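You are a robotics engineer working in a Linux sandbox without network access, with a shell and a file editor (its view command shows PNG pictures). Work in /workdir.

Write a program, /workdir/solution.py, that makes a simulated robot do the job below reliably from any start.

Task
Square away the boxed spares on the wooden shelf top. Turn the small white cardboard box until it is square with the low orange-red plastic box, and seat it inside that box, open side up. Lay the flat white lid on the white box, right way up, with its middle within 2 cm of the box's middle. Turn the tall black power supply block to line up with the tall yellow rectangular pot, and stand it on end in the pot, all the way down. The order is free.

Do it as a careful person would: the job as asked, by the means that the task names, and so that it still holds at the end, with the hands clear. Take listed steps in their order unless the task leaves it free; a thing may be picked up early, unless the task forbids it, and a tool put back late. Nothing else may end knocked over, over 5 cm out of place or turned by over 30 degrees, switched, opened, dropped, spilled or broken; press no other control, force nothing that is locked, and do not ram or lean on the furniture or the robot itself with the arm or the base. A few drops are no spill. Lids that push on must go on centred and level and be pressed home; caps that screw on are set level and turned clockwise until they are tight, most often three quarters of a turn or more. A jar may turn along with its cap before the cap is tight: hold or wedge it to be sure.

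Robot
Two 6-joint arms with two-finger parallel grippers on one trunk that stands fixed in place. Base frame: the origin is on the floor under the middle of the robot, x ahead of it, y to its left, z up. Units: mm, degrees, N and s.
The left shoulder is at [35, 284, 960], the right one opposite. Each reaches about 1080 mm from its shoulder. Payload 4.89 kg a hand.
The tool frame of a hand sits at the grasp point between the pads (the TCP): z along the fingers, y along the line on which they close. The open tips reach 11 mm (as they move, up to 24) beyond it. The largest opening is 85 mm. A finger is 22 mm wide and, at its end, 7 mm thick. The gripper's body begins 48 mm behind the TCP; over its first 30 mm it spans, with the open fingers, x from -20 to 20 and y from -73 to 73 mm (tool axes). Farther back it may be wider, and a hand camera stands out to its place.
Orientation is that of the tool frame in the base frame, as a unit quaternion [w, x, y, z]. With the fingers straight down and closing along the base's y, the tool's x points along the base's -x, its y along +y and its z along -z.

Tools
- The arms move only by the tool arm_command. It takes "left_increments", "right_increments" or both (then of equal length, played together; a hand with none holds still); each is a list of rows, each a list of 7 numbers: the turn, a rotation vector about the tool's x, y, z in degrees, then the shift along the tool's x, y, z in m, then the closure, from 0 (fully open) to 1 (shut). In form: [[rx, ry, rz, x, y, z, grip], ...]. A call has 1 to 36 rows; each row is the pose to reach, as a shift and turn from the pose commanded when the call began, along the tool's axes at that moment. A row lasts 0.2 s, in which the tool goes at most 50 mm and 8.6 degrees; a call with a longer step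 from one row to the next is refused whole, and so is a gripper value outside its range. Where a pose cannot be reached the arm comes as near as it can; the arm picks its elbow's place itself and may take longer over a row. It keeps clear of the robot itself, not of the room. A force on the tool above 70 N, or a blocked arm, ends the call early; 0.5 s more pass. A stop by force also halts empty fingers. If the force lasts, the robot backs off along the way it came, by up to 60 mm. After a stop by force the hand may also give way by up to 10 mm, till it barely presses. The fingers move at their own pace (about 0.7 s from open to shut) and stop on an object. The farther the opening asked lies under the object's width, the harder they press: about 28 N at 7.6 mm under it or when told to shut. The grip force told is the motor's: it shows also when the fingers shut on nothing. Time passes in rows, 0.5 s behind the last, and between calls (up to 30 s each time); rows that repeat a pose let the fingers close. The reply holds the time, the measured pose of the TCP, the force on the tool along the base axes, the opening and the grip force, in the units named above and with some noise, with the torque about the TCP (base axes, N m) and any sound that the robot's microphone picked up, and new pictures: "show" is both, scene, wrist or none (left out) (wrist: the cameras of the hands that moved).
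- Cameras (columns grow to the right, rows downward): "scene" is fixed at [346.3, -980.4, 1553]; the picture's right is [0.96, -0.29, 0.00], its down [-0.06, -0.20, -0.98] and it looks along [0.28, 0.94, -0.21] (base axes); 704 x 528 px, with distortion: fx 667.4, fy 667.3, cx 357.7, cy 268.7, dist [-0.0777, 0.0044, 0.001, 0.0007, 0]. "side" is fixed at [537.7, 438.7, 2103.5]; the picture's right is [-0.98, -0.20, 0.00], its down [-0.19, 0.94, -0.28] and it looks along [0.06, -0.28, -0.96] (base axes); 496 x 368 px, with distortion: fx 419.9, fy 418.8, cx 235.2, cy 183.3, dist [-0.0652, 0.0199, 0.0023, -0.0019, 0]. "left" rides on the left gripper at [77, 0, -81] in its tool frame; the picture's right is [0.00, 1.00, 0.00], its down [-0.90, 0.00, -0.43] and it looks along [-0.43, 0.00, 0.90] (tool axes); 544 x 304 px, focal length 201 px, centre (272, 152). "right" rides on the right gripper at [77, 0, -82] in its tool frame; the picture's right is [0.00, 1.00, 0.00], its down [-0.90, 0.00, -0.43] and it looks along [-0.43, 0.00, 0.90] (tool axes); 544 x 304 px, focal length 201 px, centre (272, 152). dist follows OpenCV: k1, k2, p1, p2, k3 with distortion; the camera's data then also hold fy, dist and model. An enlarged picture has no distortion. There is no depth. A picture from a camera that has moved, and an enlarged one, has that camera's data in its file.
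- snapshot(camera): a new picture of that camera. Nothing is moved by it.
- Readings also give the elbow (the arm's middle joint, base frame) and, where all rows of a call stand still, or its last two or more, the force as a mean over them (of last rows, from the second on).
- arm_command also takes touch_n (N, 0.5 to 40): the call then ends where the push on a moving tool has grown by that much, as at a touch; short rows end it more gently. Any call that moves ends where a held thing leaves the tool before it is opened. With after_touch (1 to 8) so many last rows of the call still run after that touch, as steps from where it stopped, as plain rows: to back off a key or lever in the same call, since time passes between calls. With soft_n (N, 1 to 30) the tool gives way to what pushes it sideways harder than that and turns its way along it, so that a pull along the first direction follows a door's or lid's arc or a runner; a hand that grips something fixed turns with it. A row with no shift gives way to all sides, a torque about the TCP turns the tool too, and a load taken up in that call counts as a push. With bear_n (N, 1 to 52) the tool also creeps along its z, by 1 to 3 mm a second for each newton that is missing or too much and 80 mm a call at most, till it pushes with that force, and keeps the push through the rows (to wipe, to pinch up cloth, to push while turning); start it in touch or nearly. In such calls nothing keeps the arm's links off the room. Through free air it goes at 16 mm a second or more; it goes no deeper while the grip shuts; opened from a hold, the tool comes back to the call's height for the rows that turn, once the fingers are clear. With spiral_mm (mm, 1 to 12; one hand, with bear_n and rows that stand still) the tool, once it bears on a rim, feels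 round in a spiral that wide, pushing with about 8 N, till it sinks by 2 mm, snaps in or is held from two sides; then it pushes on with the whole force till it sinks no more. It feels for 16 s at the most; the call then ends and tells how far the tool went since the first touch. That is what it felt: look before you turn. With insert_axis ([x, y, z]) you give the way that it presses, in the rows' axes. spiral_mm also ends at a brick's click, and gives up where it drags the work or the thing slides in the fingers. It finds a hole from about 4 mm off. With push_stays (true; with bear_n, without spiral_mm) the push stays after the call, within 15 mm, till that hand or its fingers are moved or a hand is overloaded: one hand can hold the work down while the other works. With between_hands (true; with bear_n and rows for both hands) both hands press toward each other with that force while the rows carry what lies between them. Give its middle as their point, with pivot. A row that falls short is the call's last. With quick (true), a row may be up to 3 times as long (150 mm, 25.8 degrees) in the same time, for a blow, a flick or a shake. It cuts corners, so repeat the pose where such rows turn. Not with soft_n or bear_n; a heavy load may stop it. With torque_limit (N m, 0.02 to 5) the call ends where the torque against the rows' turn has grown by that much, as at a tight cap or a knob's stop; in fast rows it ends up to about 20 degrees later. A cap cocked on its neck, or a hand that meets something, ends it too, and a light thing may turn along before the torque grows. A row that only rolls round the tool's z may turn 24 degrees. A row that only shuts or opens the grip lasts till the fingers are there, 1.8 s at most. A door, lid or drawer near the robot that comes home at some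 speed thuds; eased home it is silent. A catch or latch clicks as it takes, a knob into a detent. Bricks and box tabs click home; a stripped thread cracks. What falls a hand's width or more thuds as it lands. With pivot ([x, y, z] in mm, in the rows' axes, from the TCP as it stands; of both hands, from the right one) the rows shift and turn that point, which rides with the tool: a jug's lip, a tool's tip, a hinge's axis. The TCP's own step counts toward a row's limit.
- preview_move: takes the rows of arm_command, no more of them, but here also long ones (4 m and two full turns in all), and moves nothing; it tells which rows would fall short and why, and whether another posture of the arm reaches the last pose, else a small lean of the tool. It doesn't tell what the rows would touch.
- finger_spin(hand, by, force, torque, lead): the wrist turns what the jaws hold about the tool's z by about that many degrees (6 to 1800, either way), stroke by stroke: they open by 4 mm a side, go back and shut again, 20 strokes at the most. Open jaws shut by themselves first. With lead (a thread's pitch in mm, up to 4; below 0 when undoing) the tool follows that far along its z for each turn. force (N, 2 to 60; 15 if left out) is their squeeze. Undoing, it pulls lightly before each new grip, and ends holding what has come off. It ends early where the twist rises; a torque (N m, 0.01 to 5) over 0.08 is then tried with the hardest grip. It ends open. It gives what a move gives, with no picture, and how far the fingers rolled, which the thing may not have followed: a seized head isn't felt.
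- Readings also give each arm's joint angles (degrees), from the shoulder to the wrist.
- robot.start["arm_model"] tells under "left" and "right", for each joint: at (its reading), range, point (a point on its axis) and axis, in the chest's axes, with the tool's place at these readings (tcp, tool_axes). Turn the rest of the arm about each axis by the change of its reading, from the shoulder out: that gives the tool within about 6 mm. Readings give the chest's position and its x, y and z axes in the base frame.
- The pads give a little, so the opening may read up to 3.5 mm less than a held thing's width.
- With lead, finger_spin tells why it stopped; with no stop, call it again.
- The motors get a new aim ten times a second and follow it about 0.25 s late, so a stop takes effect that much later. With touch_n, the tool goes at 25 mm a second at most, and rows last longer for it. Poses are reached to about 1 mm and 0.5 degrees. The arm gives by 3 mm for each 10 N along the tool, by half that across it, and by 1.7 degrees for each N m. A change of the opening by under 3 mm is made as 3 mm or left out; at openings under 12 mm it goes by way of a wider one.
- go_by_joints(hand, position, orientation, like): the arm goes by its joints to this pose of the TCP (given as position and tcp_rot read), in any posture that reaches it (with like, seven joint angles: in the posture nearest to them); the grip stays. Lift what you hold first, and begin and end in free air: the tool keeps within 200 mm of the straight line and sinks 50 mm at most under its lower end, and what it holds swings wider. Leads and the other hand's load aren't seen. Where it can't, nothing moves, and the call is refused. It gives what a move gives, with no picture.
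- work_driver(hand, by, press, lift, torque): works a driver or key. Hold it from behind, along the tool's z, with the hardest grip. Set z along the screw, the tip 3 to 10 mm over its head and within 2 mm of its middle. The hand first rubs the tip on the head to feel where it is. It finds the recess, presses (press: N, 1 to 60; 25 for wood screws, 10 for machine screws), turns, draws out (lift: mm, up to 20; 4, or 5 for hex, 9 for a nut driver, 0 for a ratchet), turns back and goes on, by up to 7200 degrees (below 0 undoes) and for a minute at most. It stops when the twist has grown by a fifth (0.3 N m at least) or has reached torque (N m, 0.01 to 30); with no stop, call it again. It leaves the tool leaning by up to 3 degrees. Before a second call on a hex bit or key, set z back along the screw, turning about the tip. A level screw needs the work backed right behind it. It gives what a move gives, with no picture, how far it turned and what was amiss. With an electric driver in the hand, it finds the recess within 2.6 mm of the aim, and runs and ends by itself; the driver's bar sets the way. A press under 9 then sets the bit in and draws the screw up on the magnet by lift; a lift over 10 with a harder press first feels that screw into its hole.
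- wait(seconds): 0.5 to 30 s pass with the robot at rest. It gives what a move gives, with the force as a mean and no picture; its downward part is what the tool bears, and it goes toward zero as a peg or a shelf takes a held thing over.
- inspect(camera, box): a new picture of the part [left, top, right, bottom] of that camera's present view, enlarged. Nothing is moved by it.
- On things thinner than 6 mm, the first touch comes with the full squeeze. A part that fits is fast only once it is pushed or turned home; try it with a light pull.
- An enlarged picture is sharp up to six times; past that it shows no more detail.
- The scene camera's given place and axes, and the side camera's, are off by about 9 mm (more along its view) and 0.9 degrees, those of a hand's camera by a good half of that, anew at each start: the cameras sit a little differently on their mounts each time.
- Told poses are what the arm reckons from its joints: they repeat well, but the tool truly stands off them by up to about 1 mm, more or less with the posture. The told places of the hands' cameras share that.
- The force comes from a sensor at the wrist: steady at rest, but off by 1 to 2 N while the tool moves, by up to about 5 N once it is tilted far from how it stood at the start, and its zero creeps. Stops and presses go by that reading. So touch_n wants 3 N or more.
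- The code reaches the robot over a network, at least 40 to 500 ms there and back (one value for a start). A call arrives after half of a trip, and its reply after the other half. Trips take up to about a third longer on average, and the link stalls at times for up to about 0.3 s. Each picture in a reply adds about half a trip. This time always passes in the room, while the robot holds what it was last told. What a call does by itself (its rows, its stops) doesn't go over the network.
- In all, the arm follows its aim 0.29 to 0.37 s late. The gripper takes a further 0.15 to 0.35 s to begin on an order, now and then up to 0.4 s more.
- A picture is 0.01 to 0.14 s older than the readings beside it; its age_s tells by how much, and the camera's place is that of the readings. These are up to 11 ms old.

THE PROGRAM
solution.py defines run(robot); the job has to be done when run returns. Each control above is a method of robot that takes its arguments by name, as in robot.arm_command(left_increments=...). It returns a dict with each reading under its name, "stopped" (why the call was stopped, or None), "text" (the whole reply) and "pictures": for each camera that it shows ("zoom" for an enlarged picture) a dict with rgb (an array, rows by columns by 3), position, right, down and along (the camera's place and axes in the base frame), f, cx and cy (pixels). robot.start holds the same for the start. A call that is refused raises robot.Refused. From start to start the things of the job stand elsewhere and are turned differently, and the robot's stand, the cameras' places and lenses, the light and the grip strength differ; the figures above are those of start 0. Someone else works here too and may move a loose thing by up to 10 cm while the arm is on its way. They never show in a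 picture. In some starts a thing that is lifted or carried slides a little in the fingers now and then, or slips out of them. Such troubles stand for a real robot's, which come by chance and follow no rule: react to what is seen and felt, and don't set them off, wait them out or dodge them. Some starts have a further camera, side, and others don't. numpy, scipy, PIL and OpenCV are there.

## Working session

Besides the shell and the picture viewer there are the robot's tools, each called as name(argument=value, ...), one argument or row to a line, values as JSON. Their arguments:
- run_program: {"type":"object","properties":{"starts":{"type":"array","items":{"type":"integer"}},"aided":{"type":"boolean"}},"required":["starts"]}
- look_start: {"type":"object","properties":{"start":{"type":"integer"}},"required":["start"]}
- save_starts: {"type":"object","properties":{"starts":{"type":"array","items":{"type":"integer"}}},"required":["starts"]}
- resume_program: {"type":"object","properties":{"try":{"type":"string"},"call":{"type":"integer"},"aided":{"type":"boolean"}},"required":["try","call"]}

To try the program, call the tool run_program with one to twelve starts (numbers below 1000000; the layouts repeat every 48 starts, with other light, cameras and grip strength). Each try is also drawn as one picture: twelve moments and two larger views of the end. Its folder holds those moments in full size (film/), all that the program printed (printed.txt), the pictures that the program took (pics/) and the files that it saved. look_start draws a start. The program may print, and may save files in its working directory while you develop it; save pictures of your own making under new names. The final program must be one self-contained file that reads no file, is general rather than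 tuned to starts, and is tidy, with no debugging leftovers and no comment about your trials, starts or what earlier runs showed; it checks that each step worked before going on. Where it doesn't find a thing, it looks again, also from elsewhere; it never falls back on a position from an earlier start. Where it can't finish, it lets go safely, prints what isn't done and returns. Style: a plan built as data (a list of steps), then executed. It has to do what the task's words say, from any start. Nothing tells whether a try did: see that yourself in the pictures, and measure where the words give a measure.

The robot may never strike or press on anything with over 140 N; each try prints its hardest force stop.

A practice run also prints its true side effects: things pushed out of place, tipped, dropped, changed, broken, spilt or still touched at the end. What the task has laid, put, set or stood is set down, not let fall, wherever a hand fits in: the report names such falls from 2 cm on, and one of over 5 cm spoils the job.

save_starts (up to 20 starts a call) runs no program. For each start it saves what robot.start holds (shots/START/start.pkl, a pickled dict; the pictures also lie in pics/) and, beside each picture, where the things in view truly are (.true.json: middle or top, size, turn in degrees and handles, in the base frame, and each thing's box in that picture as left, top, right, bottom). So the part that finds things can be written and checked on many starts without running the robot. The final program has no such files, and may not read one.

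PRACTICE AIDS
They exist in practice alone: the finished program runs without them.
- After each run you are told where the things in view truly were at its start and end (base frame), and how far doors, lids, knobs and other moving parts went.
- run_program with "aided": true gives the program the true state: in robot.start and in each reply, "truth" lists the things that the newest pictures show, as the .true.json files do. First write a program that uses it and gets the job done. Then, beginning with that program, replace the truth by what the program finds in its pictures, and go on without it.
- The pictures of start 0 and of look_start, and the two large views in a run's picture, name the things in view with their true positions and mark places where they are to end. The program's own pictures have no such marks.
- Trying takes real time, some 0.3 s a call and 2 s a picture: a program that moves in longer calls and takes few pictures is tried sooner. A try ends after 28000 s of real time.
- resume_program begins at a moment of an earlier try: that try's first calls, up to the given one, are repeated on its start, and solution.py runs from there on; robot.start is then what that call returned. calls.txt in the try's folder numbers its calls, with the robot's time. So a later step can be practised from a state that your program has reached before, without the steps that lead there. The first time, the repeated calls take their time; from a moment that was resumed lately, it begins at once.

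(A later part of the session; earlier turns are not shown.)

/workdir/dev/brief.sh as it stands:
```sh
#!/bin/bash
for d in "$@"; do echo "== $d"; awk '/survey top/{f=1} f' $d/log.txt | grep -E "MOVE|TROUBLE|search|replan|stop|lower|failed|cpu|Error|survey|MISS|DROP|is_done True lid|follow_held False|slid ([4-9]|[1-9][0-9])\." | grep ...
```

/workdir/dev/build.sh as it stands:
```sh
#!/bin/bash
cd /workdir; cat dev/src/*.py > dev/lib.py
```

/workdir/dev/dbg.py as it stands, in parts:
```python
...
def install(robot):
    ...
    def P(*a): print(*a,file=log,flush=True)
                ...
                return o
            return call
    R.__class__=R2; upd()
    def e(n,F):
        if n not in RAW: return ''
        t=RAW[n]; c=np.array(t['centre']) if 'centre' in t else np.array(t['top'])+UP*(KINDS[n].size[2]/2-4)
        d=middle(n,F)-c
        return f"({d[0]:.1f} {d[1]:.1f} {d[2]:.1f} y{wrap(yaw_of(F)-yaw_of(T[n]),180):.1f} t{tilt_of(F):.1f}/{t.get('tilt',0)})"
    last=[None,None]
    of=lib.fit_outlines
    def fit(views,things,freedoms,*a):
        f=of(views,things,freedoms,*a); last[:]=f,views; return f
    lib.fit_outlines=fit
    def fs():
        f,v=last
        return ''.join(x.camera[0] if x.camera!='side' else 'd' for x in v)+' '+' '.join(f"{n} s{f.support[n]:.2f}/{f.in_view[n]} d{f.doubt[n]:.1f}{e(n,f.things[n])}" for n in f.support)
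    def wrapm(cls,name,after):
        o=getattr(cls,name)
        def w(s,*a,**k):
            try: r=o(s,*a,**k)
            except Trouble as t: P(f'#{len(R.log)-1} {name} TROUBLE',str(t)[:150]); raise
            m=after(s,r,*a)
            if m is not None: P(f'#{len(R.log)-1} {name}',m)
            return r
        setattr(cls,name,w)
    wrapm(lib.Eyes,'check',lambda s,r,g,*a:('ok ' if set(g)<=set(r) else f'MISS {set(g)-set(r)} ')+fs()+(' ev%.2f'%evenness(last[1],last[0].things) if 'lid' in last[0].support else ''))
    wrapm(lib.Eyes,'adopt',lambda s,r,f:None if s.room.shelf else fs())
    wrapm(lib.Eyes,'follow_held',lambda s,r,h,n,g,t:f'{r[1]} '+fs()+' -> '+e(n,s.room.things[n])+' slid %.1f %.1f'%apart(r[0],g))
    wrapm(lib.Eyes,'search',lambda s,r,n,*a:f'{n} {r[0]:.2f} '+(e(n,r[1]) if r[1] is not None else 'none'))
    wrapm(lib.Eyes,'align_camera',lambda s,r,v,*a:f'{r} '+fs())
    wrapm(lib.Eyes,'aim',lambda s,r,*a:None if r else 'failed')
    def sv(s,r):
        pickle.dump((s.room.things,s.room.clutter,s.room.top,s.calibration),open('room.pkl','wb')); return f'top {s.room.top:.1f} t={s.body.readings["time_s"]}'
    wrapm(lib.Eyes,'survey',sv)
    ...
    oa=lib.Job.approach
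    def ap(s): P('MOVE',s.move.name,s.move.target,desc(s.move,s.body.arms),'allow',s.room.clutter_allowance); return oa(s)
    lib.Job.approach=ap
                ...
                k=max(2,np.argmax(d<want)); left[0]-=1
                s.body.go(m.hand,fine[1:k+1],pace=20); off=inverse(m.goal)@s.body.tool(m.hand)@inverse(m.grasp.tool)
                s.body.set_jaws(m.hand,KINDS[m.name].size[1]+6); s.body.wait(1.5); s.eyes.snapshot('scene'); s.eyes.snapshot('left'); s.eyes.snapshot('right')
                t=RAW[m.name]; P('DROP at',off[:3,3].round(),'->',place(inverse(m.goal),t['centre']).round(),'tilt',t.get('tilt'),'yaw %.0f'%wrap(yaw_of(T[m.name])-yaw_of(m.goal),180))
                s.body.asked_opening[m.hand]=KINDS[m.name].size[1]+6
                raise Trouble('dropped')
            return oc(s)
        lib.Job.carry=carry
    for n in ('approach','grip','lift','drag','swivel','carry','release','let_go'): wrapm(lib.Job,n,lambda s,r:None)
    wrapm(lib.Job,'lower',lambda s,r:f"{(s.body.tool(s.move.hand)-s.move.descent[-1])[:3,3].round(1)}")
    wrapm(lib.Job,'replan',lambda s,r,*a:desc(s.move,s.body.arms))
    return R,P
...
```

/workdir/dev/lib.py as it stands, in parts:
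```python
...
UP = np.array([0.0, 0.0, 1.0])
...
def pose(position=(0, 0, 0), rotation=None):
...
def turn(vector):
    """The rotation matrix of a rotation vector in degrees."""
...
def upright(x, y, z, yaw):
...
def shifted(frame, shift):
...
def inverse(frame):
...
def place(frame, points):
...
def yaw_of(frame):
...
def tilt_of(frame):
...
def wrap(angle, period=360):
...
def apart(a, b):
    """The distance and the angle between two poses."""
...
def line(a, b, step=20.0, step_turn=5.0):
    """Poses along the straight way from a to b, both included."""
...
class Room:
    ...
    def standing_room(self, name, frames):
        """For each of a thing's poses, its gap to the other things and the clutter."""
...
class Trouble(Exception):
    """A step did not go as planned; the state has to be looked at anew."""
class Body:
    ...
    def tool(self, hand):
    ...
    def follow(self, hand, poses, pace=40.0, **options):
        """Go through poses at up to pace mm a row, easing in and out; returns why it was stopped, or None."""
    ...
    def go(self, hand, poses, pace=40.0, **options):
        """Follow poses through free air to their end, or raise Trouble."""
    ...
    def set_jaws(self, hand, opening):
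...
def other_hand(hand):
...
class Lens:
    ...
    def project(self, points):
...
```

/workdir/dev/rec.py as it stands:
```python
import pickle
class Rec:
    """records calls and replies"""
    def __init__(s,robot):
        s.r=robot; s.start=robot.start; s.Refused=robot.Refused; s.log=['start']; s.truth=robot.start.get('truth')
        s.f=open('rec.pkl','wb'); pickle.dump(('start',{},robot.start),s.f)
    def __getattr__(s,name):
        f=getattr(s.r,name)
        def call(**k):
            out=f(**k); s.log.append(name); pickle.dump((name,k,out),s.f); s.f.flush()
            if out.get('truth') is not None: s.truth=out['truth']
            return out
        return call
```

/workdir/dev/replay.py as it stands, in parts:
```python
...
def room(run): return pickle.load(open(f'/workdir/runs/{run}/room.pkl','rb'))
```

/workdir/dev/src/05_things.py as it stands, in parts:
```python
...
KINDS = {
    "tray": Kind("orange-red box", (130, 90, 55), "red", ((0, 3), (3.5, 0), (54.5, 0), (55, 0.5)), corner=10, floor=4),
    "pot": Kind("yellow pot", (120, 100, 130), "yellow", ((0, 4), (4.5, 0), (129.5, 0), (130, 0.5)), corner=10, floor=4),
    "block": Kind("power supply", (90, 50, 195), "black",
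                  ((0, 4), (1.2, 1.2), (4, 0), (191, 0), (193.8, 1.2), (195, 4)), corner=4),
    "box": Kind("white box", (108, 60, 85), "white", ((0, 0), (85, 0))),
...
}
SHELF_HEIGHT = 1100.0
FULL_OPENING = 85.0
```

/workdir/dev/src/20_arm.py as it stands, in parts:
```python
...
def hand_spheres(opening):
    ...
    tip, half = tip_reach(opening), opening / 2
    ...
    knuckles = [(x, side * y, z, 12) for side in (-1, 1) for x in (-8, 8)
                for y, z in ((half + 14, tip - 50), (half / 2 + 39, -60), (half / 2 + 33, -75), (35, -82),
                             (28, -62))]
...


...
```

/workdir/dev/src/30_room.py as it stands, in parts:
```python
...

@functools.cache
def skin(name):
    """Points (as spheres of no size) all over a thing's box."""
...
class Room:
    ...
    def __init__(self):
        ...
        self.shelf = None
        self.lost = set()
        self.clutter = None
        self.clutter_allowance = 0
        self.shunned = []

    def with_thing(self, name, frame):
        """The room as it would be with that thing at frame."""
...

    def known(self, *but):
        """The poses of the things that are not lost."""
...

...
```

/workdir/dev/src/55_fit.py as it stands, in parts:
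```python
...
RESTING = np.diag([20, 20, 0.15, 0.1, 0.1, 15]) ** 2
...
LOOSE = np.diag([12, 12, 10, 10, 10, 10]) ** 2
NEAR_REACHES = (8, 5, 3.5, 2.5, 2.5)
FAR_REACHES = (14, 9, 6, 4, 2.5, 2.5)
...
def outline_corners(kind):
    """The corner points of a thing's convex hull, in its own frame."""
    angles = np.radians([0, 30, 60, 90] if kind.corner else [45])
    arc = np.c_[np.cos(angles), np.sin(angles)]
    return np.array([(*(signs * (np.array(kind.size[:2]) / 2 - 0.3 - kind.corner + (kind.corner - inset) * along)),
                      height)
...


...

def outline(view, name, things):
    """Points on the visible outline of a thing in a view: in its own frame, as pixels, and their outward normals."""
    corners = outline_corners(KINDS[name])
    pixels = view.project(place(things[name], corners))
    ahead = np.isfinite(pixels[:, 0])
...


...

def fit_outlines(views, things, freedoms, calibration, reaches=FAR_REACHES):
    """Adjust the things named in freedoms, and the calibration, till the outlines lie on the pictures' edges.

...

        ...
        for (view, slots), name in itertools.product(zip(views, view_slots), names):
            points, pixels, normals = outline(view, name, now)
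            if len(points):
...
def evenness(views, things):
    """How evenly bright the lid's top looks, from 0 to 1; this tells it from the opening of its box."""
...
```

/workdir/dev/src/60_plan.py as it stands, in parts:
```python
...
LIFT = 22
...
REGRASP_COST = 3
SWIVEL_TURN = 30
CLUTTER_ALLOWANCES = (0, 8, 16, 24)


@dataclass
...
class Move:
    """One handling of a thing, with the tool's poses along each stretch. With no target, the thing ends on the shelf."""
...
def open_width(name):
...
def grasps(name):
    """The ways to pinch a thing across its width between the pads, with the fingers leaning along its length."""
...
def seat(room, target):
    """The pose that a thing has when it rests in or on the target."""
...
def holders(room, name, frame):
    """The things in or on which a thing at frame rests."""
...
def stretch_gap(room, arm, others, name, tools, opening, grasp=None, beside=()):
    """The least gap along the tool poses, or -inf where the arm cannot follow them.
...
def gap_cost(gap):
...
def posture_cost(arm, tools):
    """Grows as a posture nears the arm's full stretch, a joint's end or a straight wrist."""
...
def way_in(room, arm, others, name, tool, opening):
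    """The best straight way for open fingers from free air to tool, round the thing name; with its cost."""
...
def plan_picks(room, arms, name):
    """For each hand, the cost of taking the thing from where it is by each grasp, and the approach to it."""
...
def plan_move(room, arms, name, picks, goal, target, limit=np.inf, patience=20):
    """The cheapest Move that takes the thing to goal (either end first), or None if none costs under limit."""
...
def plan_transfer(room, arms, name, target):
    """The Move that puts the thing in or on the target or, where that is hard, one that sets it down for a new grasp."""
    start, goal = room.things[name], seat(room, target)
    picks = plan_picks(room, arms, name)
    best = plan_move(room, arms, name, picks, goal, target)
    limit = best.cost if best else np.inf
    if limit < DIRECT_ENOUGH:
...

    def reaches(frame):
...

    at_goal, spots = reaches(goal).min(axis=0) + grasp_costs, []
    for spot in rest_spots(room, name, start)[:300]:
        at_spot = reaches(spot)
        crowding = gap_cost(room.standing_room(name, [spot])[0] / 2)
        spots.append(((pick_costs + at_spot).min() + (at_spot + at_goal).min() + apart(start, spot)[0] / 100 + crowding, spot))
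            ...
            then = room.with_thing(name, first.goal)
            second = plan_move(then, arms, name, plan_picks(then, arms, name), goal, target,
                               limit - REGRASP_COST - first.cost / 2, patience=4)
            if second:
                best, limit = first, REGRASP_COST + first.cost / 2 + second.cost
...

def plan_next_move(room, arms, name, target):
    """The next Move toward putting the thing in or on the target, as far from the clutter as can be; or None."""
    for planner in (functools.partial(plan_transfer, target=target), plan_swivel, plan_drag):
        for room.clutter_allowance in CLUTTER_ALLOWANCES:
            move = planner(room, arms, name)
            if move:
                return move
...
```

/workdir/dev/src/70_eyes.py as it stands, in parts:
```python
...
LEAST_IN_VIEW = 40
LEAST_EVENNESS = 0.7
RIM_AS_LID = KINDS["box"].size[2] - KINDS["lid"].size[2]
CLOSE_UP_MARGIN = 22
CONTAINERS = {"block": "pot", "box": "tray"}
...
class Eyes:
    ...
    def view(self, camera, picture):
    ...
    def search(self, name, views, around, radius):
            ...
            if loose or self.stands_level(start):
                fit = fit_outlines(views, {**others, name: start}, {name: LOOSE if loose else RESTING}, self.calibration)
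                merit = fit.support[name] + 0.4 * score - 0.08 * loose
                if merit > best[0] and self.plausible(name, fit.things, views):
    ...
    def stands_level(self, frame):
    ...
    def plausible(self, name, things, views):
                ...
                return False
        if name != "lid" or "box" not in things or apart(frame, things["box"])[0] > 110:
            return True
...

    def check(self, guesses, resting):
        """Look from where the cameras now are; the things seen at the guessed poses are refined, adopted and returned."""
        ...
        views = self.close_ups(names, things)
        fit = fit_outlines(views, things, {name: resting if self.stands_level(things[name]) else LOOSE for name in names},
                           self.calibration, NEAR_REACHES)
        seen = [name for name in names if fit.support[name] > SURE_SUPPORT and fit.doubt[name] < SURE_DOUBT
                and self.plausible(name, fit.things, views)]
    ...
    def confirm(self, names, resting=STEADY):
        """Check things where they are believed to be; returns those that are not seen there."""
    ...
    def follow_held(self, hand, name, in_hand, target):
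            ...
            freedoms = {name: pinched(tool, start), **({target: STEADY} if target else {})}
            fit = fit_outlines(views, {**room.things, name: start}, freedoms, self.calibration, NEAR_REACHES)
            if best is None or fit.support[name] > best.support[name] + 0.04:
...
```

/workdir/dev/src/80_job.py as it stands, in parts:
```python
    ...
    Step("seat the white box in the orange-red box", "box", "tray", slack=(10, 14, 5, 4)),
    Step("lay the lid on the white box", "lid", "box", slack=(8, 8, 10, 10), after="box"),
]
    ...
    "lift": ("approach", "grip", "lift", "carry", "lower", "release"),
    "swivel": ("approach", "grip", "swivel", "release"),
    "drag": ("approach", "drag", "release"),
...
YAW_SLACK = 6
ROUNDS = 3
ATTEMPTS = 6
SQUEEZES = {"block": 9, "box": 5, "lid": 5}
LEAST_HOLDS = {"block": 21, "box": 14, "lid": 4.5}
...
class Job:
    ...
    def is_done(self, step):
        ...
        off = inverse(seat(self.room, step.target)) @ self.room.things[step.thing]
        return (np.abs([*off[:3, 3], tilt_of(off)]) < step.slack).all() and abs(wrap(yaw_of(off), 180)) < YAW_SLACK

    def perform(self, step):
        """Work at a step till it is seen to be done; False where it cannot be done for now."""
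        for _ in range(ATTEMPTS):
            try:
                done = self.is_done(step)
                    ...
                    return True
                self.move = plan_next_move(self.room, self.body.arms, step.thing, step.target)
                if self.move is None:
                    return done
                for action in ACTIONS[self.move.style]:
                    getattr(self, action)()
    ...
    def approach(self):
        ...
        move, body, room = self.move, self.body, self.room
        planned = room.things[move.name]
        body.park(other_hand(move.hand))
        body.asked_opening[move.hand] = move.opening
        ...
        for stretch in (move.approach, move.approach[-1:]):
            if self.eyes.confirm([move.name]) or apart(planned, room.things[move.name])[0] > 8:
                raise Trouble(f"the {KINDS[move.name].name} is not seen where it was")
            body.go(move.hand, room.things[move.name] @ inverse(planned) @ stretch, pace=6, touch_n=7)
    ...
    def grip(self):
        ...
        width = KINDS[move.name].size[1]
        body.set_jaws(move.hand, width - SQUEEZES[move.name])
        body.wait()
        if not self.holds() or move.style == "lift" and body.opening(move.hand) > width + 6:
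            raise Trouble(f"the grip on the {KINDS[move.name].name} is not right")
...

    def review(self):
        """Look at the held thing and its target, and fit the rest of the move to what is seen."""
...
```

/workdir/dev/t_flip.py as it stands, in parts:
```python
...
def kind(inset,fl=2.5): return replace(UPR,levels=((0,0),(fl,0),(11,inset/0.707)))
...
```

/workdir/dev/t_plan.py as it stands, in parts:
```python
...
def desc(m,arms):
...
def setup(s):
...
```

```bash
cd /workdir && python - <<'E'
def sub(f,*pairs):
    p='dev/src/'+f; s=open(p).read()
    for a,b in zip(pairs[::2],pairs[1::2]):
        assert s.count(a)==1,(f,a,s.count(a))
        s=s.replace(a,b)
    open(p,'w').write(s)
sub('05_things.py','SHELF_HEIGHT =','''FLANGE = 2.5
PLUG_INSET = 3.7
UPTURNED_LID = replace(KINDS["lid"], levels=((0, 0), (FLANGE, 0), (11, PLUG_INSET)))
SHELF_HEIGHT =''')
sub('20_arm.py','(half + 14, tip - 50)','(half + 17, tip - 49)')
sub('30_room.py','''        self.lost = set()
''','''        self.lost = set()
        self.lid_upturned = False
''','''    def known(self''','''    def upturned(self, name):
        return name == "lid" and self.lid_upturned

    def known(self''')
sub('55_fit.py','''    angles = np.radians([0, 30, 60, 90] if kind.corner else [45])
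    arc = np.c_[np.cos(angles), np.sin(angles)]
''','''    angles = np.radians([0, 30, 60, 90])
    arc = np.c_[np.cos(angles), np.sin(angles)] if kind.corner else np.ones((1, 2))
''','''def outline(view, name, things):''','''def outline(view, name, things, lid_upturned=False):''',
'''    corners = outline_corners(KINDS[name])
    pixels = view.project(place(things[name], corners))''','''    corners = outline_corners(UPTURNED_LID if name == "lid" and lid_upturned else KINDS[name])
    pixels = view.project(place(things[name], corners))''',
'calibration, reaches=FAR_REACHES):','calibration, reaches=FAR_REACHES, lid_upturned=False):',
'outline(view, name, now)','outline(view, name, now, lid_upturned)')
s=open('dev/src/70_eyes.py').read()
sub('70_eyes.py','''                fit = fit_outlines(views, {**others, name: start}, {name: LOOSE if loose else RESTING}, self.calibration)
''','''                fit = fit_outlines(views, {**others, name: start}, {name: LOOSE if loose else RESTING}, self.calibration,
                                   FAR_REACHES, room.lid_upturned)
''',
s[s.index('        if name != "lid" or "box" not in things or'):s.index('    def check(')],
'''        if name != "lid" or "box" not in things:
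            return True
        off = inverse(things["box"] @ pose(UP * RIM_AS_LID)) @ frame
        over_opening = np.linalg.norm(off[:3, 3]) < 15 and tilt_of(off) < 10
        return not over_opening or off[2, 3] > 1.5 and evenness(views, things) > LEAST_EVENNESS

''',
'''        fit = fit_outlines(views, things, {name: resting if self.stands_level(things[name]) else LOOSE for name in names},
                           self.calibration, NEAR_REACHES)
''','''        freedoms = {name: resting if self.stands_level(things[name]) else LOOSE for name in names}
        fit = fit_outlines(views, things, freedoms, self.calibration, NEAR_REACHES, self.room.lid_upturned)
        if "lid" in names:
            turned = fit_outlines(views, things, freedoms, self.calibration, NEAR_REACHES, not self.room.lid_upturned)
            if turned.support["lid"] > max(fit.support["lid"] + FACE_MARGIN, 0.75):
                fit, self.room.lid_upturned = turned, not self.room.lid_upturned
''',
'''{**room.things, name: start}, freedoms, self.calibration, NEAR_REACHES)''','''{**room.things, name: start}, freedoms, self.calibration, NEAR_REACHES,
                               room.lid_upturned)''',
'LEAST_EVENNESS = 0.7\n','LEAST_EVENNESS = 0.7\nFACE_MARGIN = 0.06\n')
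sub('60_plan.py','''@functools.cache
def parked_rest''','''def turns_over(grasp):
    """Whether a grasp holds the lid by its end, with fingers that lean enough to turn it over."""
    return abs(grasp.tool[0, 3]) > 40 and tilt_of(grasp.tool) < 142


def plan_turn_over(room, arms, name, picks, limit=np.inf):
    """The cheapest Move that takes the lid by one end, rolls the wrist and stands it aslant, to tip over when let go."""
    start, best, size = room.things[name], None, KINDS[name].size
    if tilt_of(start) > 3 or holders(room, name, start):
        return None
    goal = upright(*start[:2, 3], room.top, yaw_of(start))
    for hand, arm in arms.items():
        others = parked_rest(arms[other_hand(hand)])
        for (cost, approach, grasp), slope, roll in itertools.product(zip(*picks[hand], grasps(name)), SLOPES, (-90, 90)):
            cost += slope / 20
            if cost < limit and turns_over(grasp):
                far_end = pose(-grasp.toward * size[0] / 2)
                aslant = goal @ far_end @ pose(UP * 2, turn(slope * np.cross(grasp.toward, UP))) @ inverse(far_end)
                first, last = start @ grasp.tool, aslant @ pose(UP * size[2], turn((180, 0, 0))) @ grasp.tool
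                before, after = (pose((*tool[:2, 3], room.top + ROLL_HEIGHT), tool[:3, :3]) for tool in (first, last))
                halfway = pose((before + after)[:3, 3] / 2, before[:3, :3] @ turn(UP * roll))
                carry = np.vstack([line(shifted(first, UP * LIFT), before), line(before, halfway), line(halfway, after)])
                descent = line(after, last)
                tools = np.vstack([carry, descent])
                cost += posture_cost(arm, tools).max() + gap_cost(stretch_gap(room, arm, others, name, tools, size[1], grasp))
                if cost < limit:
                    extra, retreat = way_in(room.with_thing(name, goal), arm, others, name, last, open_width(name))
                    if cost + extra / 2 < limit:
                        limit = cost + extra / 2
                        best = Move("turn over", name, None, hand, open_width(name), grasp, goal, approach, carry, descent,
                                    retreat[::-1], limit)
    return best


@functools.cache
def parked_rest''',
'''SWIVEL_TURN = 30
''','''SWIVEL_TURN = 30
SLOPES = (50, 56, 62, 68)
ROLL_HEIGHT = 130
''',
'''    """The Move that puts the thing in or on the target or, where that is hard, one that sets it down for a new grasp."""
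    start, goal = room.things[name], seat(room, target)
    picks = plan_picks(room, arms, name)
    best = plan_move(room, arms, name, picks, goal, target)
''','''    """The Move that gets the thing to the target, or right way up; where that is hard, one to set it down elsewhere."""
    start, goal = room.things[name], seat(room, target)

    def finish(room, picks, limit, patience):
        if room.upturned(name):
            return plan_turn_over(room, arms, name, picks, limit)
        return plan_move(room, arms, name, picks, goal, target, limit, patience)

    picks = plan_picks(room, arms, name)
    best = finish(room, picks, np.inf, 20)
''',
'''    at_goal, spots = reaches(goal).min(axis=0) + grasp_costs, []
''','''    at_goal, spots = reaches(goal).min(axis=0) + grasp_costs, []
    if room.upturned(name):
        at_goal = np.where([turns_over(grasp) for grasp in grasps(name)], grasp_costs, np.inf)
''',
'''            second = plan_move(then, arms, name, plan_picks(then, arms, name), goal, target,
                               limit - REGRASP_COST - first.cost / 2, patience=4)
''','''            second = finish(then, plan_picks(then, arms, name), limit - REGRASP_COST - first.cost / 2, 4)
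''',
'''    for planner in (functools.partial(plan_transfer, target=target), plan_swivel, plan_drag):
        for room.clutter_allowance in CLUTTER_ALLOWANCES:
            move = planner(room, arms, name)
''','''    above_flange = shifted(room.things[name], UP * FLANGE * room.upturned(name))
    for planner in (functools.partial(plan_transfer, target=target), *(plan_swivel, plan_drag) * may_slide):
        for room.clutter_allowance in CLUTTER_ALLOWANCES:
            move = planner(room.with_thing(name, above_flange), arms, name)
''','def plan_next_move(room, arms, name, target):','def plan_next_move(room, arms, name, target, may_slide):')
sub('80_job.py','slack=(8, 8, 10, 10)','slack=(8, 8, 3.5, 4)',
'''    "swivel": (''','''    "turn over": ("approach", "grip", "lift", "turn_over", "release"),
    "swivel": (''',
'''        return (np.abs([*off[:3, 3], tilt_of(off)]) < step.slack).all() and abs(wrap(yaw_of(off), 180)) < YAW_SLACK
''','''        seated = (np.abs([*off[:3, 3], tilt_of(off)]) < step.slack).all() and abs(wrap(yaw_of(off), 180)) < YAW_SLACK
        return seated and not self.room.upturned(step.thing)
''',
'''        for _ in range(ATTEMPTS):
            try:''','''        slides = 0
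        for _ in range(ATTEMPTS):
            try:''',
'''step.thing, step.target)
                if self.move is None:
                    return done
''','''step.thing, step.target, slides < MOST_SLIDES)
                if self.move is None:
                    return done
                slides += self.move.descent is None
''','ATTEMPTS = 6\n','ATTEMPTS = 8\nMOST_SLIDES = 2\n',
'''        planned = room.things[move.name]
''','''        planned, upturned = room.things[move.name], room.upturned(move.name)
''',
'''            if self.eyes.confirm([move.name]) or apart(planned, room.things[move.name])[0] > 8:
                raise Trouble(f"the {KINDS[move.name].name} is not seen where it was")''',
'''            unseen = self.eyes.confirm([move.name])
            if unseen or apart(planned, room.things[move.name])[0] > 8 or room.upturned(move.name) != upturned:
                raise Trouble(f"the {KINDS[move.name].name} is not seen as it was")''',
'''        body.set_jaws(move.hand, width - SQUEEZES[move.name])
''','''        body.set_jaws(move.hand, width - SQUEEZES[move.name] - 2 * PLUG_INSET * self.room.upturned(move.name))
''',
'move.style == "lift" and body','move.style != "swivel" and body',
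'''    def review(self):''','''    def turn_over(self):
        move, body = self.move, self.body
        body.go(move.hand, move.carry, pace=20)
        self.room.lid_upturned = False
        body.follow(move.hand, move.descent, pace=4, touch_n=5)

    def review(self):''')
E
dev/build.sh; cat dev/t_plan.py
```

```text
from surv import *
import time
def desc(m,arms):
    if m is None: return 'NONE'
    if m.descent is None: return f'{m.style} {m.hand} c{m.cost:.1f}'
    q=arms[m.hand].joints(np.vstack([m.approach,m.carry,m.descent])); G=m.grasp.tool
    t=np.degrees(np.arccos(-G[2,2]))*(1 if G[2,0]<0 else -1); hov=m.descent[0]@inverse(G)
    return f"{m.hand[0]} t{t:.0f} b{np.hypot(*G[:2,3]):.0f} z{G[2,3]:.0f} l{tilt_of(hov):.0f} h{hov[2,3]-m.goal[2,3]:.0f} e{q[:,2].min():.0f} c{m.cost:.1f}"
def setup(s):
    d,T=load(s)
    if s==11: T['pot']=upright(591,-695,1100,0)
    if s==0: T['pot']=upright(905,-5,1100,45)
    room=Room(); room.things=dict(T); H=np.zeros(GRID_SHAPE); H[-1,-1]=10; room.set_clutter(H); room.note_footprints()
    return d,room,{h:Arm(d,h) for h in HANDS}
if __name__=='__main__':
  for s in (map(int,sys.argv[1:]) if sys.argv[1:] else range(36)):
    d,room,arms=setup(s); o=f'{s:2d}'; t0=time.time()
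    for n,tg in (('block','pot'),('box','tray'),('lid','box')):
        o+=' |'
        for i in range(3):
            m=plan_next_move(room,arms,n,tg); o+=' '+desc(m,arms)
            if m is None or m.target: break
            o+=f' [{apart(room.things[n],m.goal)[0]:.0f},{apart(room.things[n],m.goal)[1]:.0f}]=>'; room.things[n]=m.goal
        room.things[n]=seat(room,tg)
    print(o,round(time.time()-t0,1),flush=True)
```

```bash
cd /workdir/dev && sed -i 's/plan_next_move(room,arms,n,tg)/plan_next_move(room,arms,n,tg,True)/' t_plan.py && cat > t_turn.py <<'E'
from t_plan import *
rnd=np.random.default_rng(1)
for s in map(int,sys.argv[1:]):
    d,room,arms=setup(s); room.things['block']=seat(room,'pot'); room.things['box']=seat(room,'tray')
    for k in range(100):
        a=rnd.uniform(0,360); f=room.things['tray']@upright(np.cos(np.radians(a))*rnd.uniform(80,135),np.sin(np.radians(a))*rnd.uniform(70,115),0,rnd.normal(0,15))
        if 1<room.standing_room('lid',[f])[0]<40: break
    room.things['lid']=f; room.lid_upturned=True; t0=time.time(); o=f'{s} {(inverse(room.things["tray"])@f)[:2,3].round()}'
    for i in range(5):
        m=plan_next_move(room,arms,'lid','box',True); o+=' | '+(m.style if m else '')+' '+desc(m,arms)
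        if m is None or m.target: break
        if m.style=='turn over': room.lid_upturned=False; o+=' tilt%.0f'%(180-tilt_of(m.descent[-1]))
        o+=f' [{apart(room.things["lid"],m.goal)[0]:.0f}]'; room.things['lid']=m.goal
    print(o,round(time.time()-t0,1),flush=True)
E
(timeout 550 python t_turn.py 0 2 4 6 8 10 12 14 16 18 > /tmp/a.txt 2>&1 & timeout 550 python t_turn.py 1 3 5 7 9 11 13 30 32 35 > /tmp/b.txt 2>&1; wait); cat /tmp/a.txt /tmp/b.txt
```

```text
0 [-132.   -6.] | lift l t0 b0 z21 l0 h22 e48 c5.9 [283] | turn over l t-40 b48 z24 l112 h95 e90 c10.5 tilt72 [0] | lift l t15 b4 z24 l0 h36 e33 c1.9 6.1
2 [-39.  99.] | turn over r t-60 b55 z21 l130 h101 e104 c17.5 tilt70 [0] | lift l t35 b46 z24 l0 h22 e54 c15.0 [179] | lift l t-20 b4 z24 l0 h36 e27 c2.9 18.5
4 [75. 81.] | drag drag left c3.4 [50] | turn over r t-40 b48 z24 l112 h95 e36 c12.1 tilt72 [2] | lift r t35 b2 z24 l0 h36 e25 c4.8 5.7
6 [-12.  98.] | turn over r t-55 b53 z22 l124 h98 e56 c15.5 tilt69 [0] | lift r t40 b48 z24 l0 h22 e65 c11.0 [200] | lift l t15 b4 z24 l0 h36 e31 c1.9 7.9
8 [-60. -95.] | turn over r t40 b48 z24 l112 h95 e75 c11.9 tilt72 [0] | lift r t-10 b40 z23 l0 h36 e34 c6.1 1.1
10 [-50. -88.] | drag drag right c2.0 [50] | lift r t0 b0 z21 l0 h22 e39 c1.5 [253] | turn over l t40 b48 z24 l112 h95 e101 c9.9 tilt72 [0] | lift l t20 b4 z24 l0 h36 e37 c2.2 9.2
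12 [ -6. 101.] | drag drag right c2.0 [30] | lift r t0 b0 z21 l0 h22 e79 c1.2 [40] | turn over r t-40 b48 z24 l112 h95 e103 c10.4 tilt72 [0] | lift r t0 b0 z21 l0 h36 e68 c1.2 6.7
14 [-21.  82.] | drag drag left c2.9 [50] | turn over l t-40 b48 z24 l112 h95 e80 c11.6 tilt72 [2] | lift l t-15 b4 z24 l0 h36 e33 c1.9 4.5
16 [121. -19.] | lift l t5 b2 z22 l0 h22 e53 c6.2 [179] | turn over l t-40 b48 z24 l112 h95 e82 c10.8 tilt72 [0] | lift r t10 b4 z23 l0 h36 e30 c1.7 7.8
18 [-123.   -3.] | lift l t25 b2 z24 l0 h22 e71 c4.6 [165] | turn over l t40 b48 z24 l124 h104 e37 c9.3 tilt84 [0] | lift l t0 b0 z21 l0 h36 e31 c1.2 6.4
1 [-132.   -6.] | lift l t0 b0 z21 l0 h22 e27 c3.6 [215] | turn over l t-55 b53 z22 l112 h89 e96 c11.5 tilt57 [0] | lift r t-30 b0 z24 l0 h36 e32 c2.6 5.9
3 [-39.  99.] | lift l t40 b48 z24 l0 h22 e95 c12.5 [113] | turn over l t-40 b48 z24 l112 h95 e95 c10.3 tilt72 [0] | lift l t15 b4 z24 l0 h36 e39 c1.9 6.5
5 [  0. -92.] | lift l t-50 b52 z23 l0 h22 e57 c10.8 [89] | turn over l t40 b48 z24 l124 h104 e43 c9.3 tilt84 [0] | lift r t30 b0 z24 l0 h36 e32 c2.6 6.4
7 [ 58. -79.] | drag drag right c3.4 [50] | lift r t0 b0 z21 l0 h22 e35 c4.5 [233] | turn over r t40 b48 z24 l112 h95 e67 c11.1 tilt72 [0] | lift l t20 b4 z24 l0 h36 e32 c2.1 8.5
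9 [75. 81.] | drag drag left c3.4 [50] | turn over r t-60 b41 z21 l112 h100 e45 c15.5 tilt52 [2] | lift l t15 b4 z24 l0 h36 e34 c2.1 5.8
11 [-12.  98.] | turn over r t-55 b53 z22 l118 h93 e108 c15.7 tilt63 [0] | lift r t40 b48 z24 l0 h36 e99 c9.8 8.2
13 [-60. -95.] | turn over l t-40 b48 z24 l112 h95 e98 c12.3 tilt72 [0] | lift l t0 b44 z21 l0 h36 e42 c5.9 1.9
30 [ 41. -93.] |  NONE 3.8
32 [-59. -90.] | lift r t0 b44 z21 l0 h22 e94 c6.0 [89] | turn over r t-50 b52 z23 l112 h91 e64 c11.8 tilt62 [0] | lift r t40 b4 z24 l0 h36 e74 c3.8 10.3
35 [ 37. -88.] | lift l t10 b40 z23 l0 h22 e49 c8.6 [120] | turn over l t-40 b48 z24 l112 h95 e35 c10.6 tilt72 [0] | lift r t15 b4 z24 l0 h36 e38 c1.8 9.5
```

```bash
cd /workdir && sed -i 's/pose(UP \* 2, turn(slope/pose(-2 * UP, turn(slope/' dev/src/60_plan.py && dev/build.sh && python - <<'E'
p='dev/dbg.py'; s=open(p).read()
s=s.replace("(' ev%.2f'%evenness(last[1],last[0].things) if 'lid' in last[0].support else '')","(' ev%.2f'%evenness(last[1],last[0].things)+' UP'*s.room.lid_upturned+' alt%.2f'%alt[0].support['lid'] if 'lid' in last[0].support else '')")
s=s.replace("f=of(views,things,freedoms,*a); last[:]=f,views; return f","""f=of(views,things,freedoms,*a)
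        if last[1] is views and last[2] is freedoms:
            alt[0]=f
            if f.support['lid']>max(last[0].support['lid']+FACE_MARGIN,.75): alt[0],last[0]=last[0],f
        else: last[:]=f,views,freedoms
        return f""")
s=s.replace("last=[None,None]","last=[None,None,None]; alt=[None]")
s=s.replace("'approach','grip','lift','drag'","'approach','grip','lift','turn_over','drag'")
s=s.replace("P('MOVE',s.move.name,","P('MOVE',s.move.style,s.move.name,'UP'*s.room.upturned(s.move.name),'tilt',RAW.get(s.move.name,{}).get('tilt'),")
open(p,'w').write(s)
E
rm -rf runs/021*/pics; rm -f runs/012*/rec.pkl runs/013*/rec.pkl; df -h . | tail -1
```

```text
/dev/vda        252G  8.3G   73G  11% /
```

run_program(
  starts=[0,12,32,3,7,14,1],
  aided=true,
)

```text
start 0: the program crashed; ended at 32 s after 16 calls; force stops 0; side effects: none; picture: runs/022_start0/film.png
truly, at the start (base frame, mm): small box middle [670.0, 294.0, 1142.0], turned -82.0 degrees; orange case top [737.0, 154.0, 1104.0], turned 50.0 degrees; small box lid middle [665.0, 497.0, 1105.0], turned 15.0 degrees; spare power supply middle [756.0, -70.0, 1197.0], turned -130.0 degrees
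truly, at the end (base frame, mm): small box middle [670.0, 294.0, 1142.0], turned -82.0 degrees; orange case top [737.0, 154.0, 1104.0], turned 50.0 degrees; small box lid middle [665.0, 497.0, 1105.0], turned 15.0 degrees; spare power supply middle [756.0, -70.0, 1197.0], turned -130.0 degrees
Traceback (most recent call last):
  File "/workdir/dev/dbg.py", line 92, in run
    try: lib.run(R)
         ~~~~~~~^^^
  File "/workdir/dev/lib.py", line 1908, in run
    job.eyes.survey()
    ~~~~~~~~~~~~~~~^^
  File "/workdir/dev/dbg.py", line 45, in w
    try: r=o(s,*a,**k)
           ~^^^^^^^^^^
  File "/workdir/dev/lib.py", line 1470, in survey
    fixed_views = [view for view in fixed_views if self.align_camera(view, views, sure)]
                                                   ~~~~~~~~~~~~~~~~~^^^^^^^^^^^^^^^^^^^
  File "/workdir/dev/dbg.py", line 47, in w
    m=after(s,r,*a)
  File "/workdir/dev/dbg.py", line 55, in <lambda>
    wrapm(lib.Eyes,'align_camera',lambda s,r,v,*a:f'{r} '+fs())
                                                          ~~^^
  File "/workdir/dev/dbg.py", line 40, in fs
    f,v=last
    ^^^
ValueError: too many values to unpack (expected 2)

start 12: the program crashed; ended at 39 s after 16 calls; force stops 0; side effects: none; picture: runs/022_start12/film.png
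truly, at the start (base frame, mm): small box middle [513.0, -318.0, 1142.0], turned -108.0 degrees; orange case top [565.0, -531.0, 1104.0], turned -14.0 degrees; small box lid middle [690.0, -182.0, 1105.0], turned -30.0 degrees; spare power supply middle [419.0, -715.0, 1197.0], turned -18.0 degrees; yellow case top [546.0, -675.0, 1104.0], turned -6.0 degrees; plastic box middle [565.0, -531.0, 1127.0], turned -14.0 degrees
truly, at the end (base frame, mm): small box middle [513.0, -318.0, 1142.0], turned -108.0 degrees; orange case top [565.0, -531.0, 1104.0], turned -14.0 degrees; small box lid middle [690.0, -182.0, 1105.0], turned -30.0 degrees; spare power supply middle [419.0, -715.0, 1197.0], turned -18.0 degrees; yellow case top [546.0, -675.0, 1104.0], turned -6.0 degrees; plastic box middle [565.0, -531.0, 1127.0], turned -14.0 degrees; storage pot middle [546.0, -675.0, 1165.0], turned -6.0 degrees
Traceback (most recent call last):
  File "/workdir/dev/dbg.py", line 92, in run
    try: lib.run(R)
         ~~~~~~~^^^
  File "/workdir/dev/lib.py", line 1908, in run
    job.eyes.survey()
    ~~~~~~~~~~~~~~~^^
  File "/workdir/dev/dbg.py", line 45, in w
    try: r=o(s,*a,**k)
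           ~^^^^^^^^^^
  File "/workdir/dev/lib.py", line 1470, in survey
    fixed_views = [view for view in fixed_views if self.align_camera(view, views, sure)]
                                                   ~~~~~~~~~~~~~~~~~^^^^^^^^^^^^^^^^^^^
  File "/workdir/dev/dbg.py", line 47, in w
    m=after(s,r,*a)
  File "/workdir/dev/dbg.py", line 55, in <lambda>
    wrapm(lib.Eyes,'align_camera',lambda s,r,v,*a:f'{r} '+fs())
                                                          ~~^^
  File "/workdir/dev/dbg.py", line 40, in fs
    f,v=last
    ^^^
ValueError: too many values to unpack (expected 2)

start 32: the program crashed; ended at 33 s after 16 calls; force stops 0; side effects: none; picture: runs/022_start32/film.png
truly, at the start (base frame, mm): small box middle [543.0, -346.0, 1142.0], turned 126.0 degrees; orange case top [509.0, -534.0, 1104.0], turned -26.0 degrees; small box lid middle [690.0, -162.0, 1105.0], turned -30.0 degrees; spare power supply middle [425.0, -715.0, 1197.0], turned -144.0 degrees; yellow case top [591.0, -695.0, 1104.0], turned -90.0 degrees; plastic box middle [509.0, -534.0, 1127.0], turned -26.0 degrees
truly, at the end (base frame, mm): small box middle [543.0, -346.0, 1142.0], turned 126.0 degrees; orange case top [509.0, -534.0, 1104.0], turned -26.0 degrees; small box lid middle [690.0, -162.0, 1105.0], turned -30.0 degrees; spare power supply middle [425.0, -715.0, 1197.0], turned -144.0 degrees; yellow case top [591.0, -695.0, 1104.0], turned -90.0 degrees; plastic box middle [509.0, -534.0, 1127.0], turned -26.0 degrees; storage pot middle [591.0, -695.0, 1165.0], turned -90.0 degrees
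Traceback (most recent call last):
  File "/workdir/dev/dbg.py", line 92, in run
    try: lib.run(R)
         ~~~~~~~^^^
  File "/workdir/dev/lib.py", line 1908, in run
    job.eyes.survey()
    ~~~~~~~~~~~~~~~^^
  File "/workdir/dev/dbg.py", line 45, in w
    try: r=o(s,*a,**k)
           ~^^^^^^^^^^
  File "/workdir/dev/lib.py", line 1470, in survey
    fixed_views = [view for view in fixed_views if self.align_camera(view, views, sure)]
                                                   ~~~~~~~~~~~~~~~~~^^^^^^^^^^^^^^^^^^^
  File "/workdir/dev/dbg.py", line 47, in w
    m=after(s,r,*a)
  File "/workdir/dev/dbg.py", line 55, in <lambda>
    wrapm(lib.Eyes,'align_camera',lambda s,r,v,*a:f'{r} '+fs())
                                                          ~~^^
  File "/workdir/dev/dbg.py", line 40, in fs
    f,v=last
    ^^^
ValueError: too many values to unpack (expected 2)

start 3: the program crashed; ended at 30 s after 16 calls; force stops 0; side effects: none; picture: runs/022_start3/film.png
truly, at the start (base frame, mm): small box middle [624.0, 118.0, 1142.0], turned 46.0 degrees; orange case top [734.0, 66.0, 1104.0], turned -41.0 degrees; small box lid middle [562.0, 357.0, 1105.0], turned 15.0 degrees; spare power supply middle [784.0, -70.0, 1197.0], turned -114.0 degrees; yellow case top [910.0, -3.0, 1104.0], turned -45.0 degrees
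truly, at the end (base frame, mm): small box middle [624.0, 118.0, 1142.0], turned 46.0 degrees; orange case top [734.0, 66.0, 1104.0], turned -41.0 degrees; small box lid middle [562.0, 357.0, 1105.0], turned 15.0 degrees; spare power supply middle [784.0, -70.0, 1197.0], turned -114.0 degrees; yellow case top [910.0, -3.0, 1104.0], turned -45.0 degrees
Traceback (most recent call last):
  File "/workdir/dev/dbg.py", line 92, in run
    try: lib.run(R)
         ~~~~~~~^^^
  File "/workdir/dev/lib.py", line 1908, in run
    job.eyes.survey()
    ~~~~~~~~~~~~~~~^^
  File "/workdir/dev/dbg.py", line 45, in w
    try: r=o(s,*a,**k)
           ~^^^^^^^^^^
  File "/workdir/dev/lib.py", line 1470, in survey
    fixed_views = [view for view in fixed_views if self.align_camera(view, views, sure)]
                                                   ~~~~~~~~~~~~~~~~~^^^^^^^^^^^^^^^^^^^
  File "/workdir/dev/dbg.py", line 47, in w
    m=after(s,r,*a)
  File "/workdir/dev/dbg.py", line 55, in <lambda>
    wrapm(lib.Eyes,'align_camera',lambda s,r,v,*a:f'{r} '+fs())
                                                          ~~^^
  File "/workdir/dev/dbg.py", line 40, in fs
    f,v=last
    ^^^
ValueError: too many values to unpack (expected 2)

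start 7: the program crashed; ended at 33 s after 16 calls; force stops 0; side effects: none; picture: runs/022_start7/film.png
truly, at the start (base frame, mm): small box middle [608.0, 89.0, 1142.0], turned -80.0 degrees; orange case top [767.0, 25.0, 1104.0], turned -33.0 degrees; small box lid middle [655.0, 287.0, 1105.0], turned 15.0 degrees; spare power supply middle [785.0, -165.0, 1197.0], turned 11.0 degrees; yellow case top [915.0, -115.0, 1104.0], turned 131.0 degrees
truly, at the end (base frame, mm): small box middle [608.0, 89.0, 1142.0], turned -80.0 degrees; orange case top [767.0, 25.0, 1104.0], turned -33.0 degrees; small box lid middle [655.0, 287.0, 1105.0], turned 15.0 degrees; spare power supply middle [785.0, -165.0, 1197.0], turned 11.0 degrees; yellow case top [915.0, -115.0, 1104.0], turned 131.0 degrees
Traceback (most recent call last):
  File "/workdir/dev/dbg.py", line 92, in run
    try: lib.run(R)
         ~~~~~~~^^^
  File "/workdir/dev/lib.py", line 1908, in run
    job.eyes.survey()
    ~~~~~~~~~~~~~~~^^
  File "/workdir/dev/dbg.py", line 45, in w
    try: r=o(s,*a,**k)
           ~^^^^^^^^^^
  File "/workdir/dev/lib.py", line 1470, in survey
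    fixed_views = [view for view in fixed_views if self.align_camera(view, views, sure)]
                                                   ~~~~~~~~~~~~~~~~~^^^^^^^^^^^^^^^^^^^
  File "/workdir/dev/dbg.py", line 47, in w
    m=after(s,r,*a)
  File "/workdir/dev/dbg.py", line 55, in <lambda>
    wrapm(lib.Eyes,'align_camera',lambda s,r,v,*a:f'{r} '+fs())
                                                          ~~^^
  File "/workdir/dev/dbg.py", line 40, in fs
    f,v=last
    ^^^
ValueError: too many values to unpack (expected 2)

start 14: the program crashed; ended at 32 s after 16 calls; force stops 0; side effects: none; picture: runs/022_start14/film.png
truly, at the start (base frame, mm): small box middle [645.0, 187.0, 1142.0], turned 30.0 degrees; orange case top [774.0, 133.0, 1104.0], turned 129.0 degrees; small box lid middle [637.0, 448.0, 1105.0], turned 15.0 degrees; spare power supply middle [734.0, -7.0, 1197.0], turned -160.0 degrees; yellow case top [929.0, -2.0, 1104.0], turned 42.0 degrees
truly, at the end (base frame, mm): small box middle [645.0, 187.0, 1142.0], turned 30.0 degrees; orange case top [774.0, 133.0, 1104.0], turned 129.0 degrees; small box lid middle [637.0, 448.0, 1105.0], turned 15.0 degrees; spare power supply middle [734.0, -7.0, 1197.0], turned -160.0 degrees; yellow case top [929.0, -2.0, 1104.0], turned 42.0 degrees
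Traceback (most recent call last):
  File "/workdir/dev/dbg.py", line 92, in run
    try: lib.run(R)
         ~~~~~~~^^^
  File "/workdir/dev/lib.py", line 1908, in run
    job.eyes.survey()
    ~~~~~~~~~~~~~~~^^
  File "/workdir/dev/dbg.py", line 45, in w
    try: r=o(s,*a,**k)
           ~^^^^^^^^^^
  File "/workdir/dev/lib.py", line 1470, in survey
    fixed_views = [view for view in fixed_views if self.align_camera(view, views, sure)]
                                                   ~~~~~~~~~~~~~~~~~^^^^^^^^^^^^^^^^^^^
  File "/workdir/dev/dbg.py", line 47, in w
    m=after(s,r,*a)
  File "/workdir/dev/dbg.py", line 55, in <lambda>
    wrapm(lib.Eyes,'align_camera',lambda s,r,v,*a:f'{r} '+fs())
                                                          ~~^^
  File "/workdir/dev/dbg.py", line 40, in fs
    f,v=last
    ^^^
ValueError: too many values to unpack (expected 2)

start 1: the program crashed; ended at 33 s after 16 calls; force stops 0; side effects: none; picture: runs/022_start1/film.png
truly, at the start (base frame, mm): small box middle [617.0, 187.0, 1142.0], turned -15.0 degrees; orange case top [735.0, 101.0, 1104.0], turned 64.0 degrees; small box lid middle [590.0, 379.0, 1105.0], turned 15.0 degrees; spare power supply middle [768.0, -134.0, 1197.0], turned -161.0 degrees; yellow case top [888.0, -28.0, 1104.0], turned 132.0 degrees
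truly, at the end (base frame, mm): small box middle [617.0, 187.0, 1142.0], turned -15.0 degrees; orange case top [735.0, 101.0, 1104.0], turned 64.0 degrees; small box lid middle [590.0, 379.0, 1105.0], turned 15.0 degrees; spare power supply middle [768.0, -134.0, 1197.0], turned -161.0 degrees; yellow case top [888.0, -28.0, 1104.0], turned 132.0 degrees
Traceback (most recent call last):
  File "/workdir/dev/dbg.py", line 92, in run
    try: lib.run(R)
         ~~~~~~~^^^
  File "/workdir/dev/lib.py", line 1908, in run
    job.eyes.survey()
    ~~~~~~~~~~~~~~~^^
  File "/workdir/dev/dbg.py", line 45, in w
    try: r=o(s,*a,**k)
           ~^^^^^^^^^^
  File "/workdir/dev/lib.py", line 1470, in survey
    fixed_views = [view for view in fixed_views if self.align_camera(view, views, sure)]
                                                   ~~~~~~~~~~~~~~~~~^^^^^^^^^^^^^^^^^^^
  File "/workdir/dev/dbg.py", line 47, in w
    m=after(s,r,*a)
  File "/workdir/dev/dbg.py", line 55, in <lambda>
    wrapm(lib.Eyes,'align_camera',lambda s,r,v,*a:f'{r} '+fs())
                                                          ~~^^
  File "/workdir/dev/dbg.py", line 40, in fs
    f,v=last
    ^^^
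ValueError: too many values to unpack (expected 2)
```

```bash
cd /workdir && sed -i 's/        f,v=last$/        f,v,_=last/' dev/dbg.py && rm -rf runs/022*
```

```text
(no output)
```

run_program(
  starts=[0],
  aided=true,
)

```text
start 0: the program ran to its end; ended at 401 s after 338 calls; force stops 0; side effects: none; picture: runs/023_start0/film.png
truly, at the start (base frame, mm): small box middle [670.0, 294.0, 1142.0], turned -82.0 degrees; orange case top [737.0, 154.0, 1104.0], turned 50.0 degrees; small box lid middle [665.0, 497.0, 1105.0], turned 15.0 degrees; spare power supply middle [756.0, -70.0, 1197.0], turned -130.0 degrees
truly, at the end (base frame, mm): small box middle [737.0, 155.0, 1146.0], turned -130.0 degrees; small box lid middle [736.0, 155.0, 1186.0], turned -130.0 degrees; spare power supply middle [756.0, -70.0, 1197.0], turned -130.0 degrees; yellow case top [910.0, 68.0, 1104.0], turned -45.0 degrees
lay the lid on the white box: dropped
lay the lid on the white box: dropped
```

```bash
cd /workdir && W=210 dev/brief.sh runs/023_start0
```

```text
== runs/023_start0
#50 survey top 1100.0 t=81.5
MOVE lift box  tilt 0 tray l t-20 b0 z79 l0 h79 e30 c1.5 allow 0
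#107 lower [-0.   1.   0.3]
MOVE lift lid  tilt 0 box l t15 b4 z24 l0 h36 e33 c2.4 allow 0
DROP at [54. 67. 37.] -> [ 50. 121. -77.] tilt 180 yaw -1
#139 carry TROUBLE dropped
#147 check MISS {'lid'} lrsd lid s0.06/130.0 d4.0(43.6 -31.0 -0.6) box s0.92/131.0 d1.2(1.4 0.2 1.7) ev0.63 alt0.12
#153 check MISS {'lid'} lrsd lid s0.10/134.0 d5.9(41.8 -41.1 -0.6) ev0.69 alt0.10
#157 search lid 0.88 (1.9 -0.4 -4.0)
MOVE lift lid UP tilt 180 None l t0 b0 z21 l0 h22 e64 c3.0 allow 0
#202 lower [0.2 0.3 2.2]
MOVE turn over lid UP tilt 180 None l t-45 b50 z24 l112 h93 e96 c10.6 allow 0
MOVE lift lid  tilt 0 box l t15 b4 z24 l0 h36 e33 c1.8 allow 0
DROP at [60. 87. 17.] -> [ 57.  87. -76.] tilt 0 yaw -13
#260 carry TROUBLE dropped
MOVE lift lid  tilt 0 box l t-5 b42 z22 l0 h36 e27 c13.5 allow 0
#321 lower [-0.5  0.   5.5]
#328 is_done True lid true [ 0.6 -0.8  0. ] y0 t0 seen [0.4 0.1 0.1] t0.3
#336 is_done True lid true [ 0.6 -0.8  0. ] y0 t0 seen [0.1 0.2 0.3] t0.2
cpu 33 pics 213 rss 307
```

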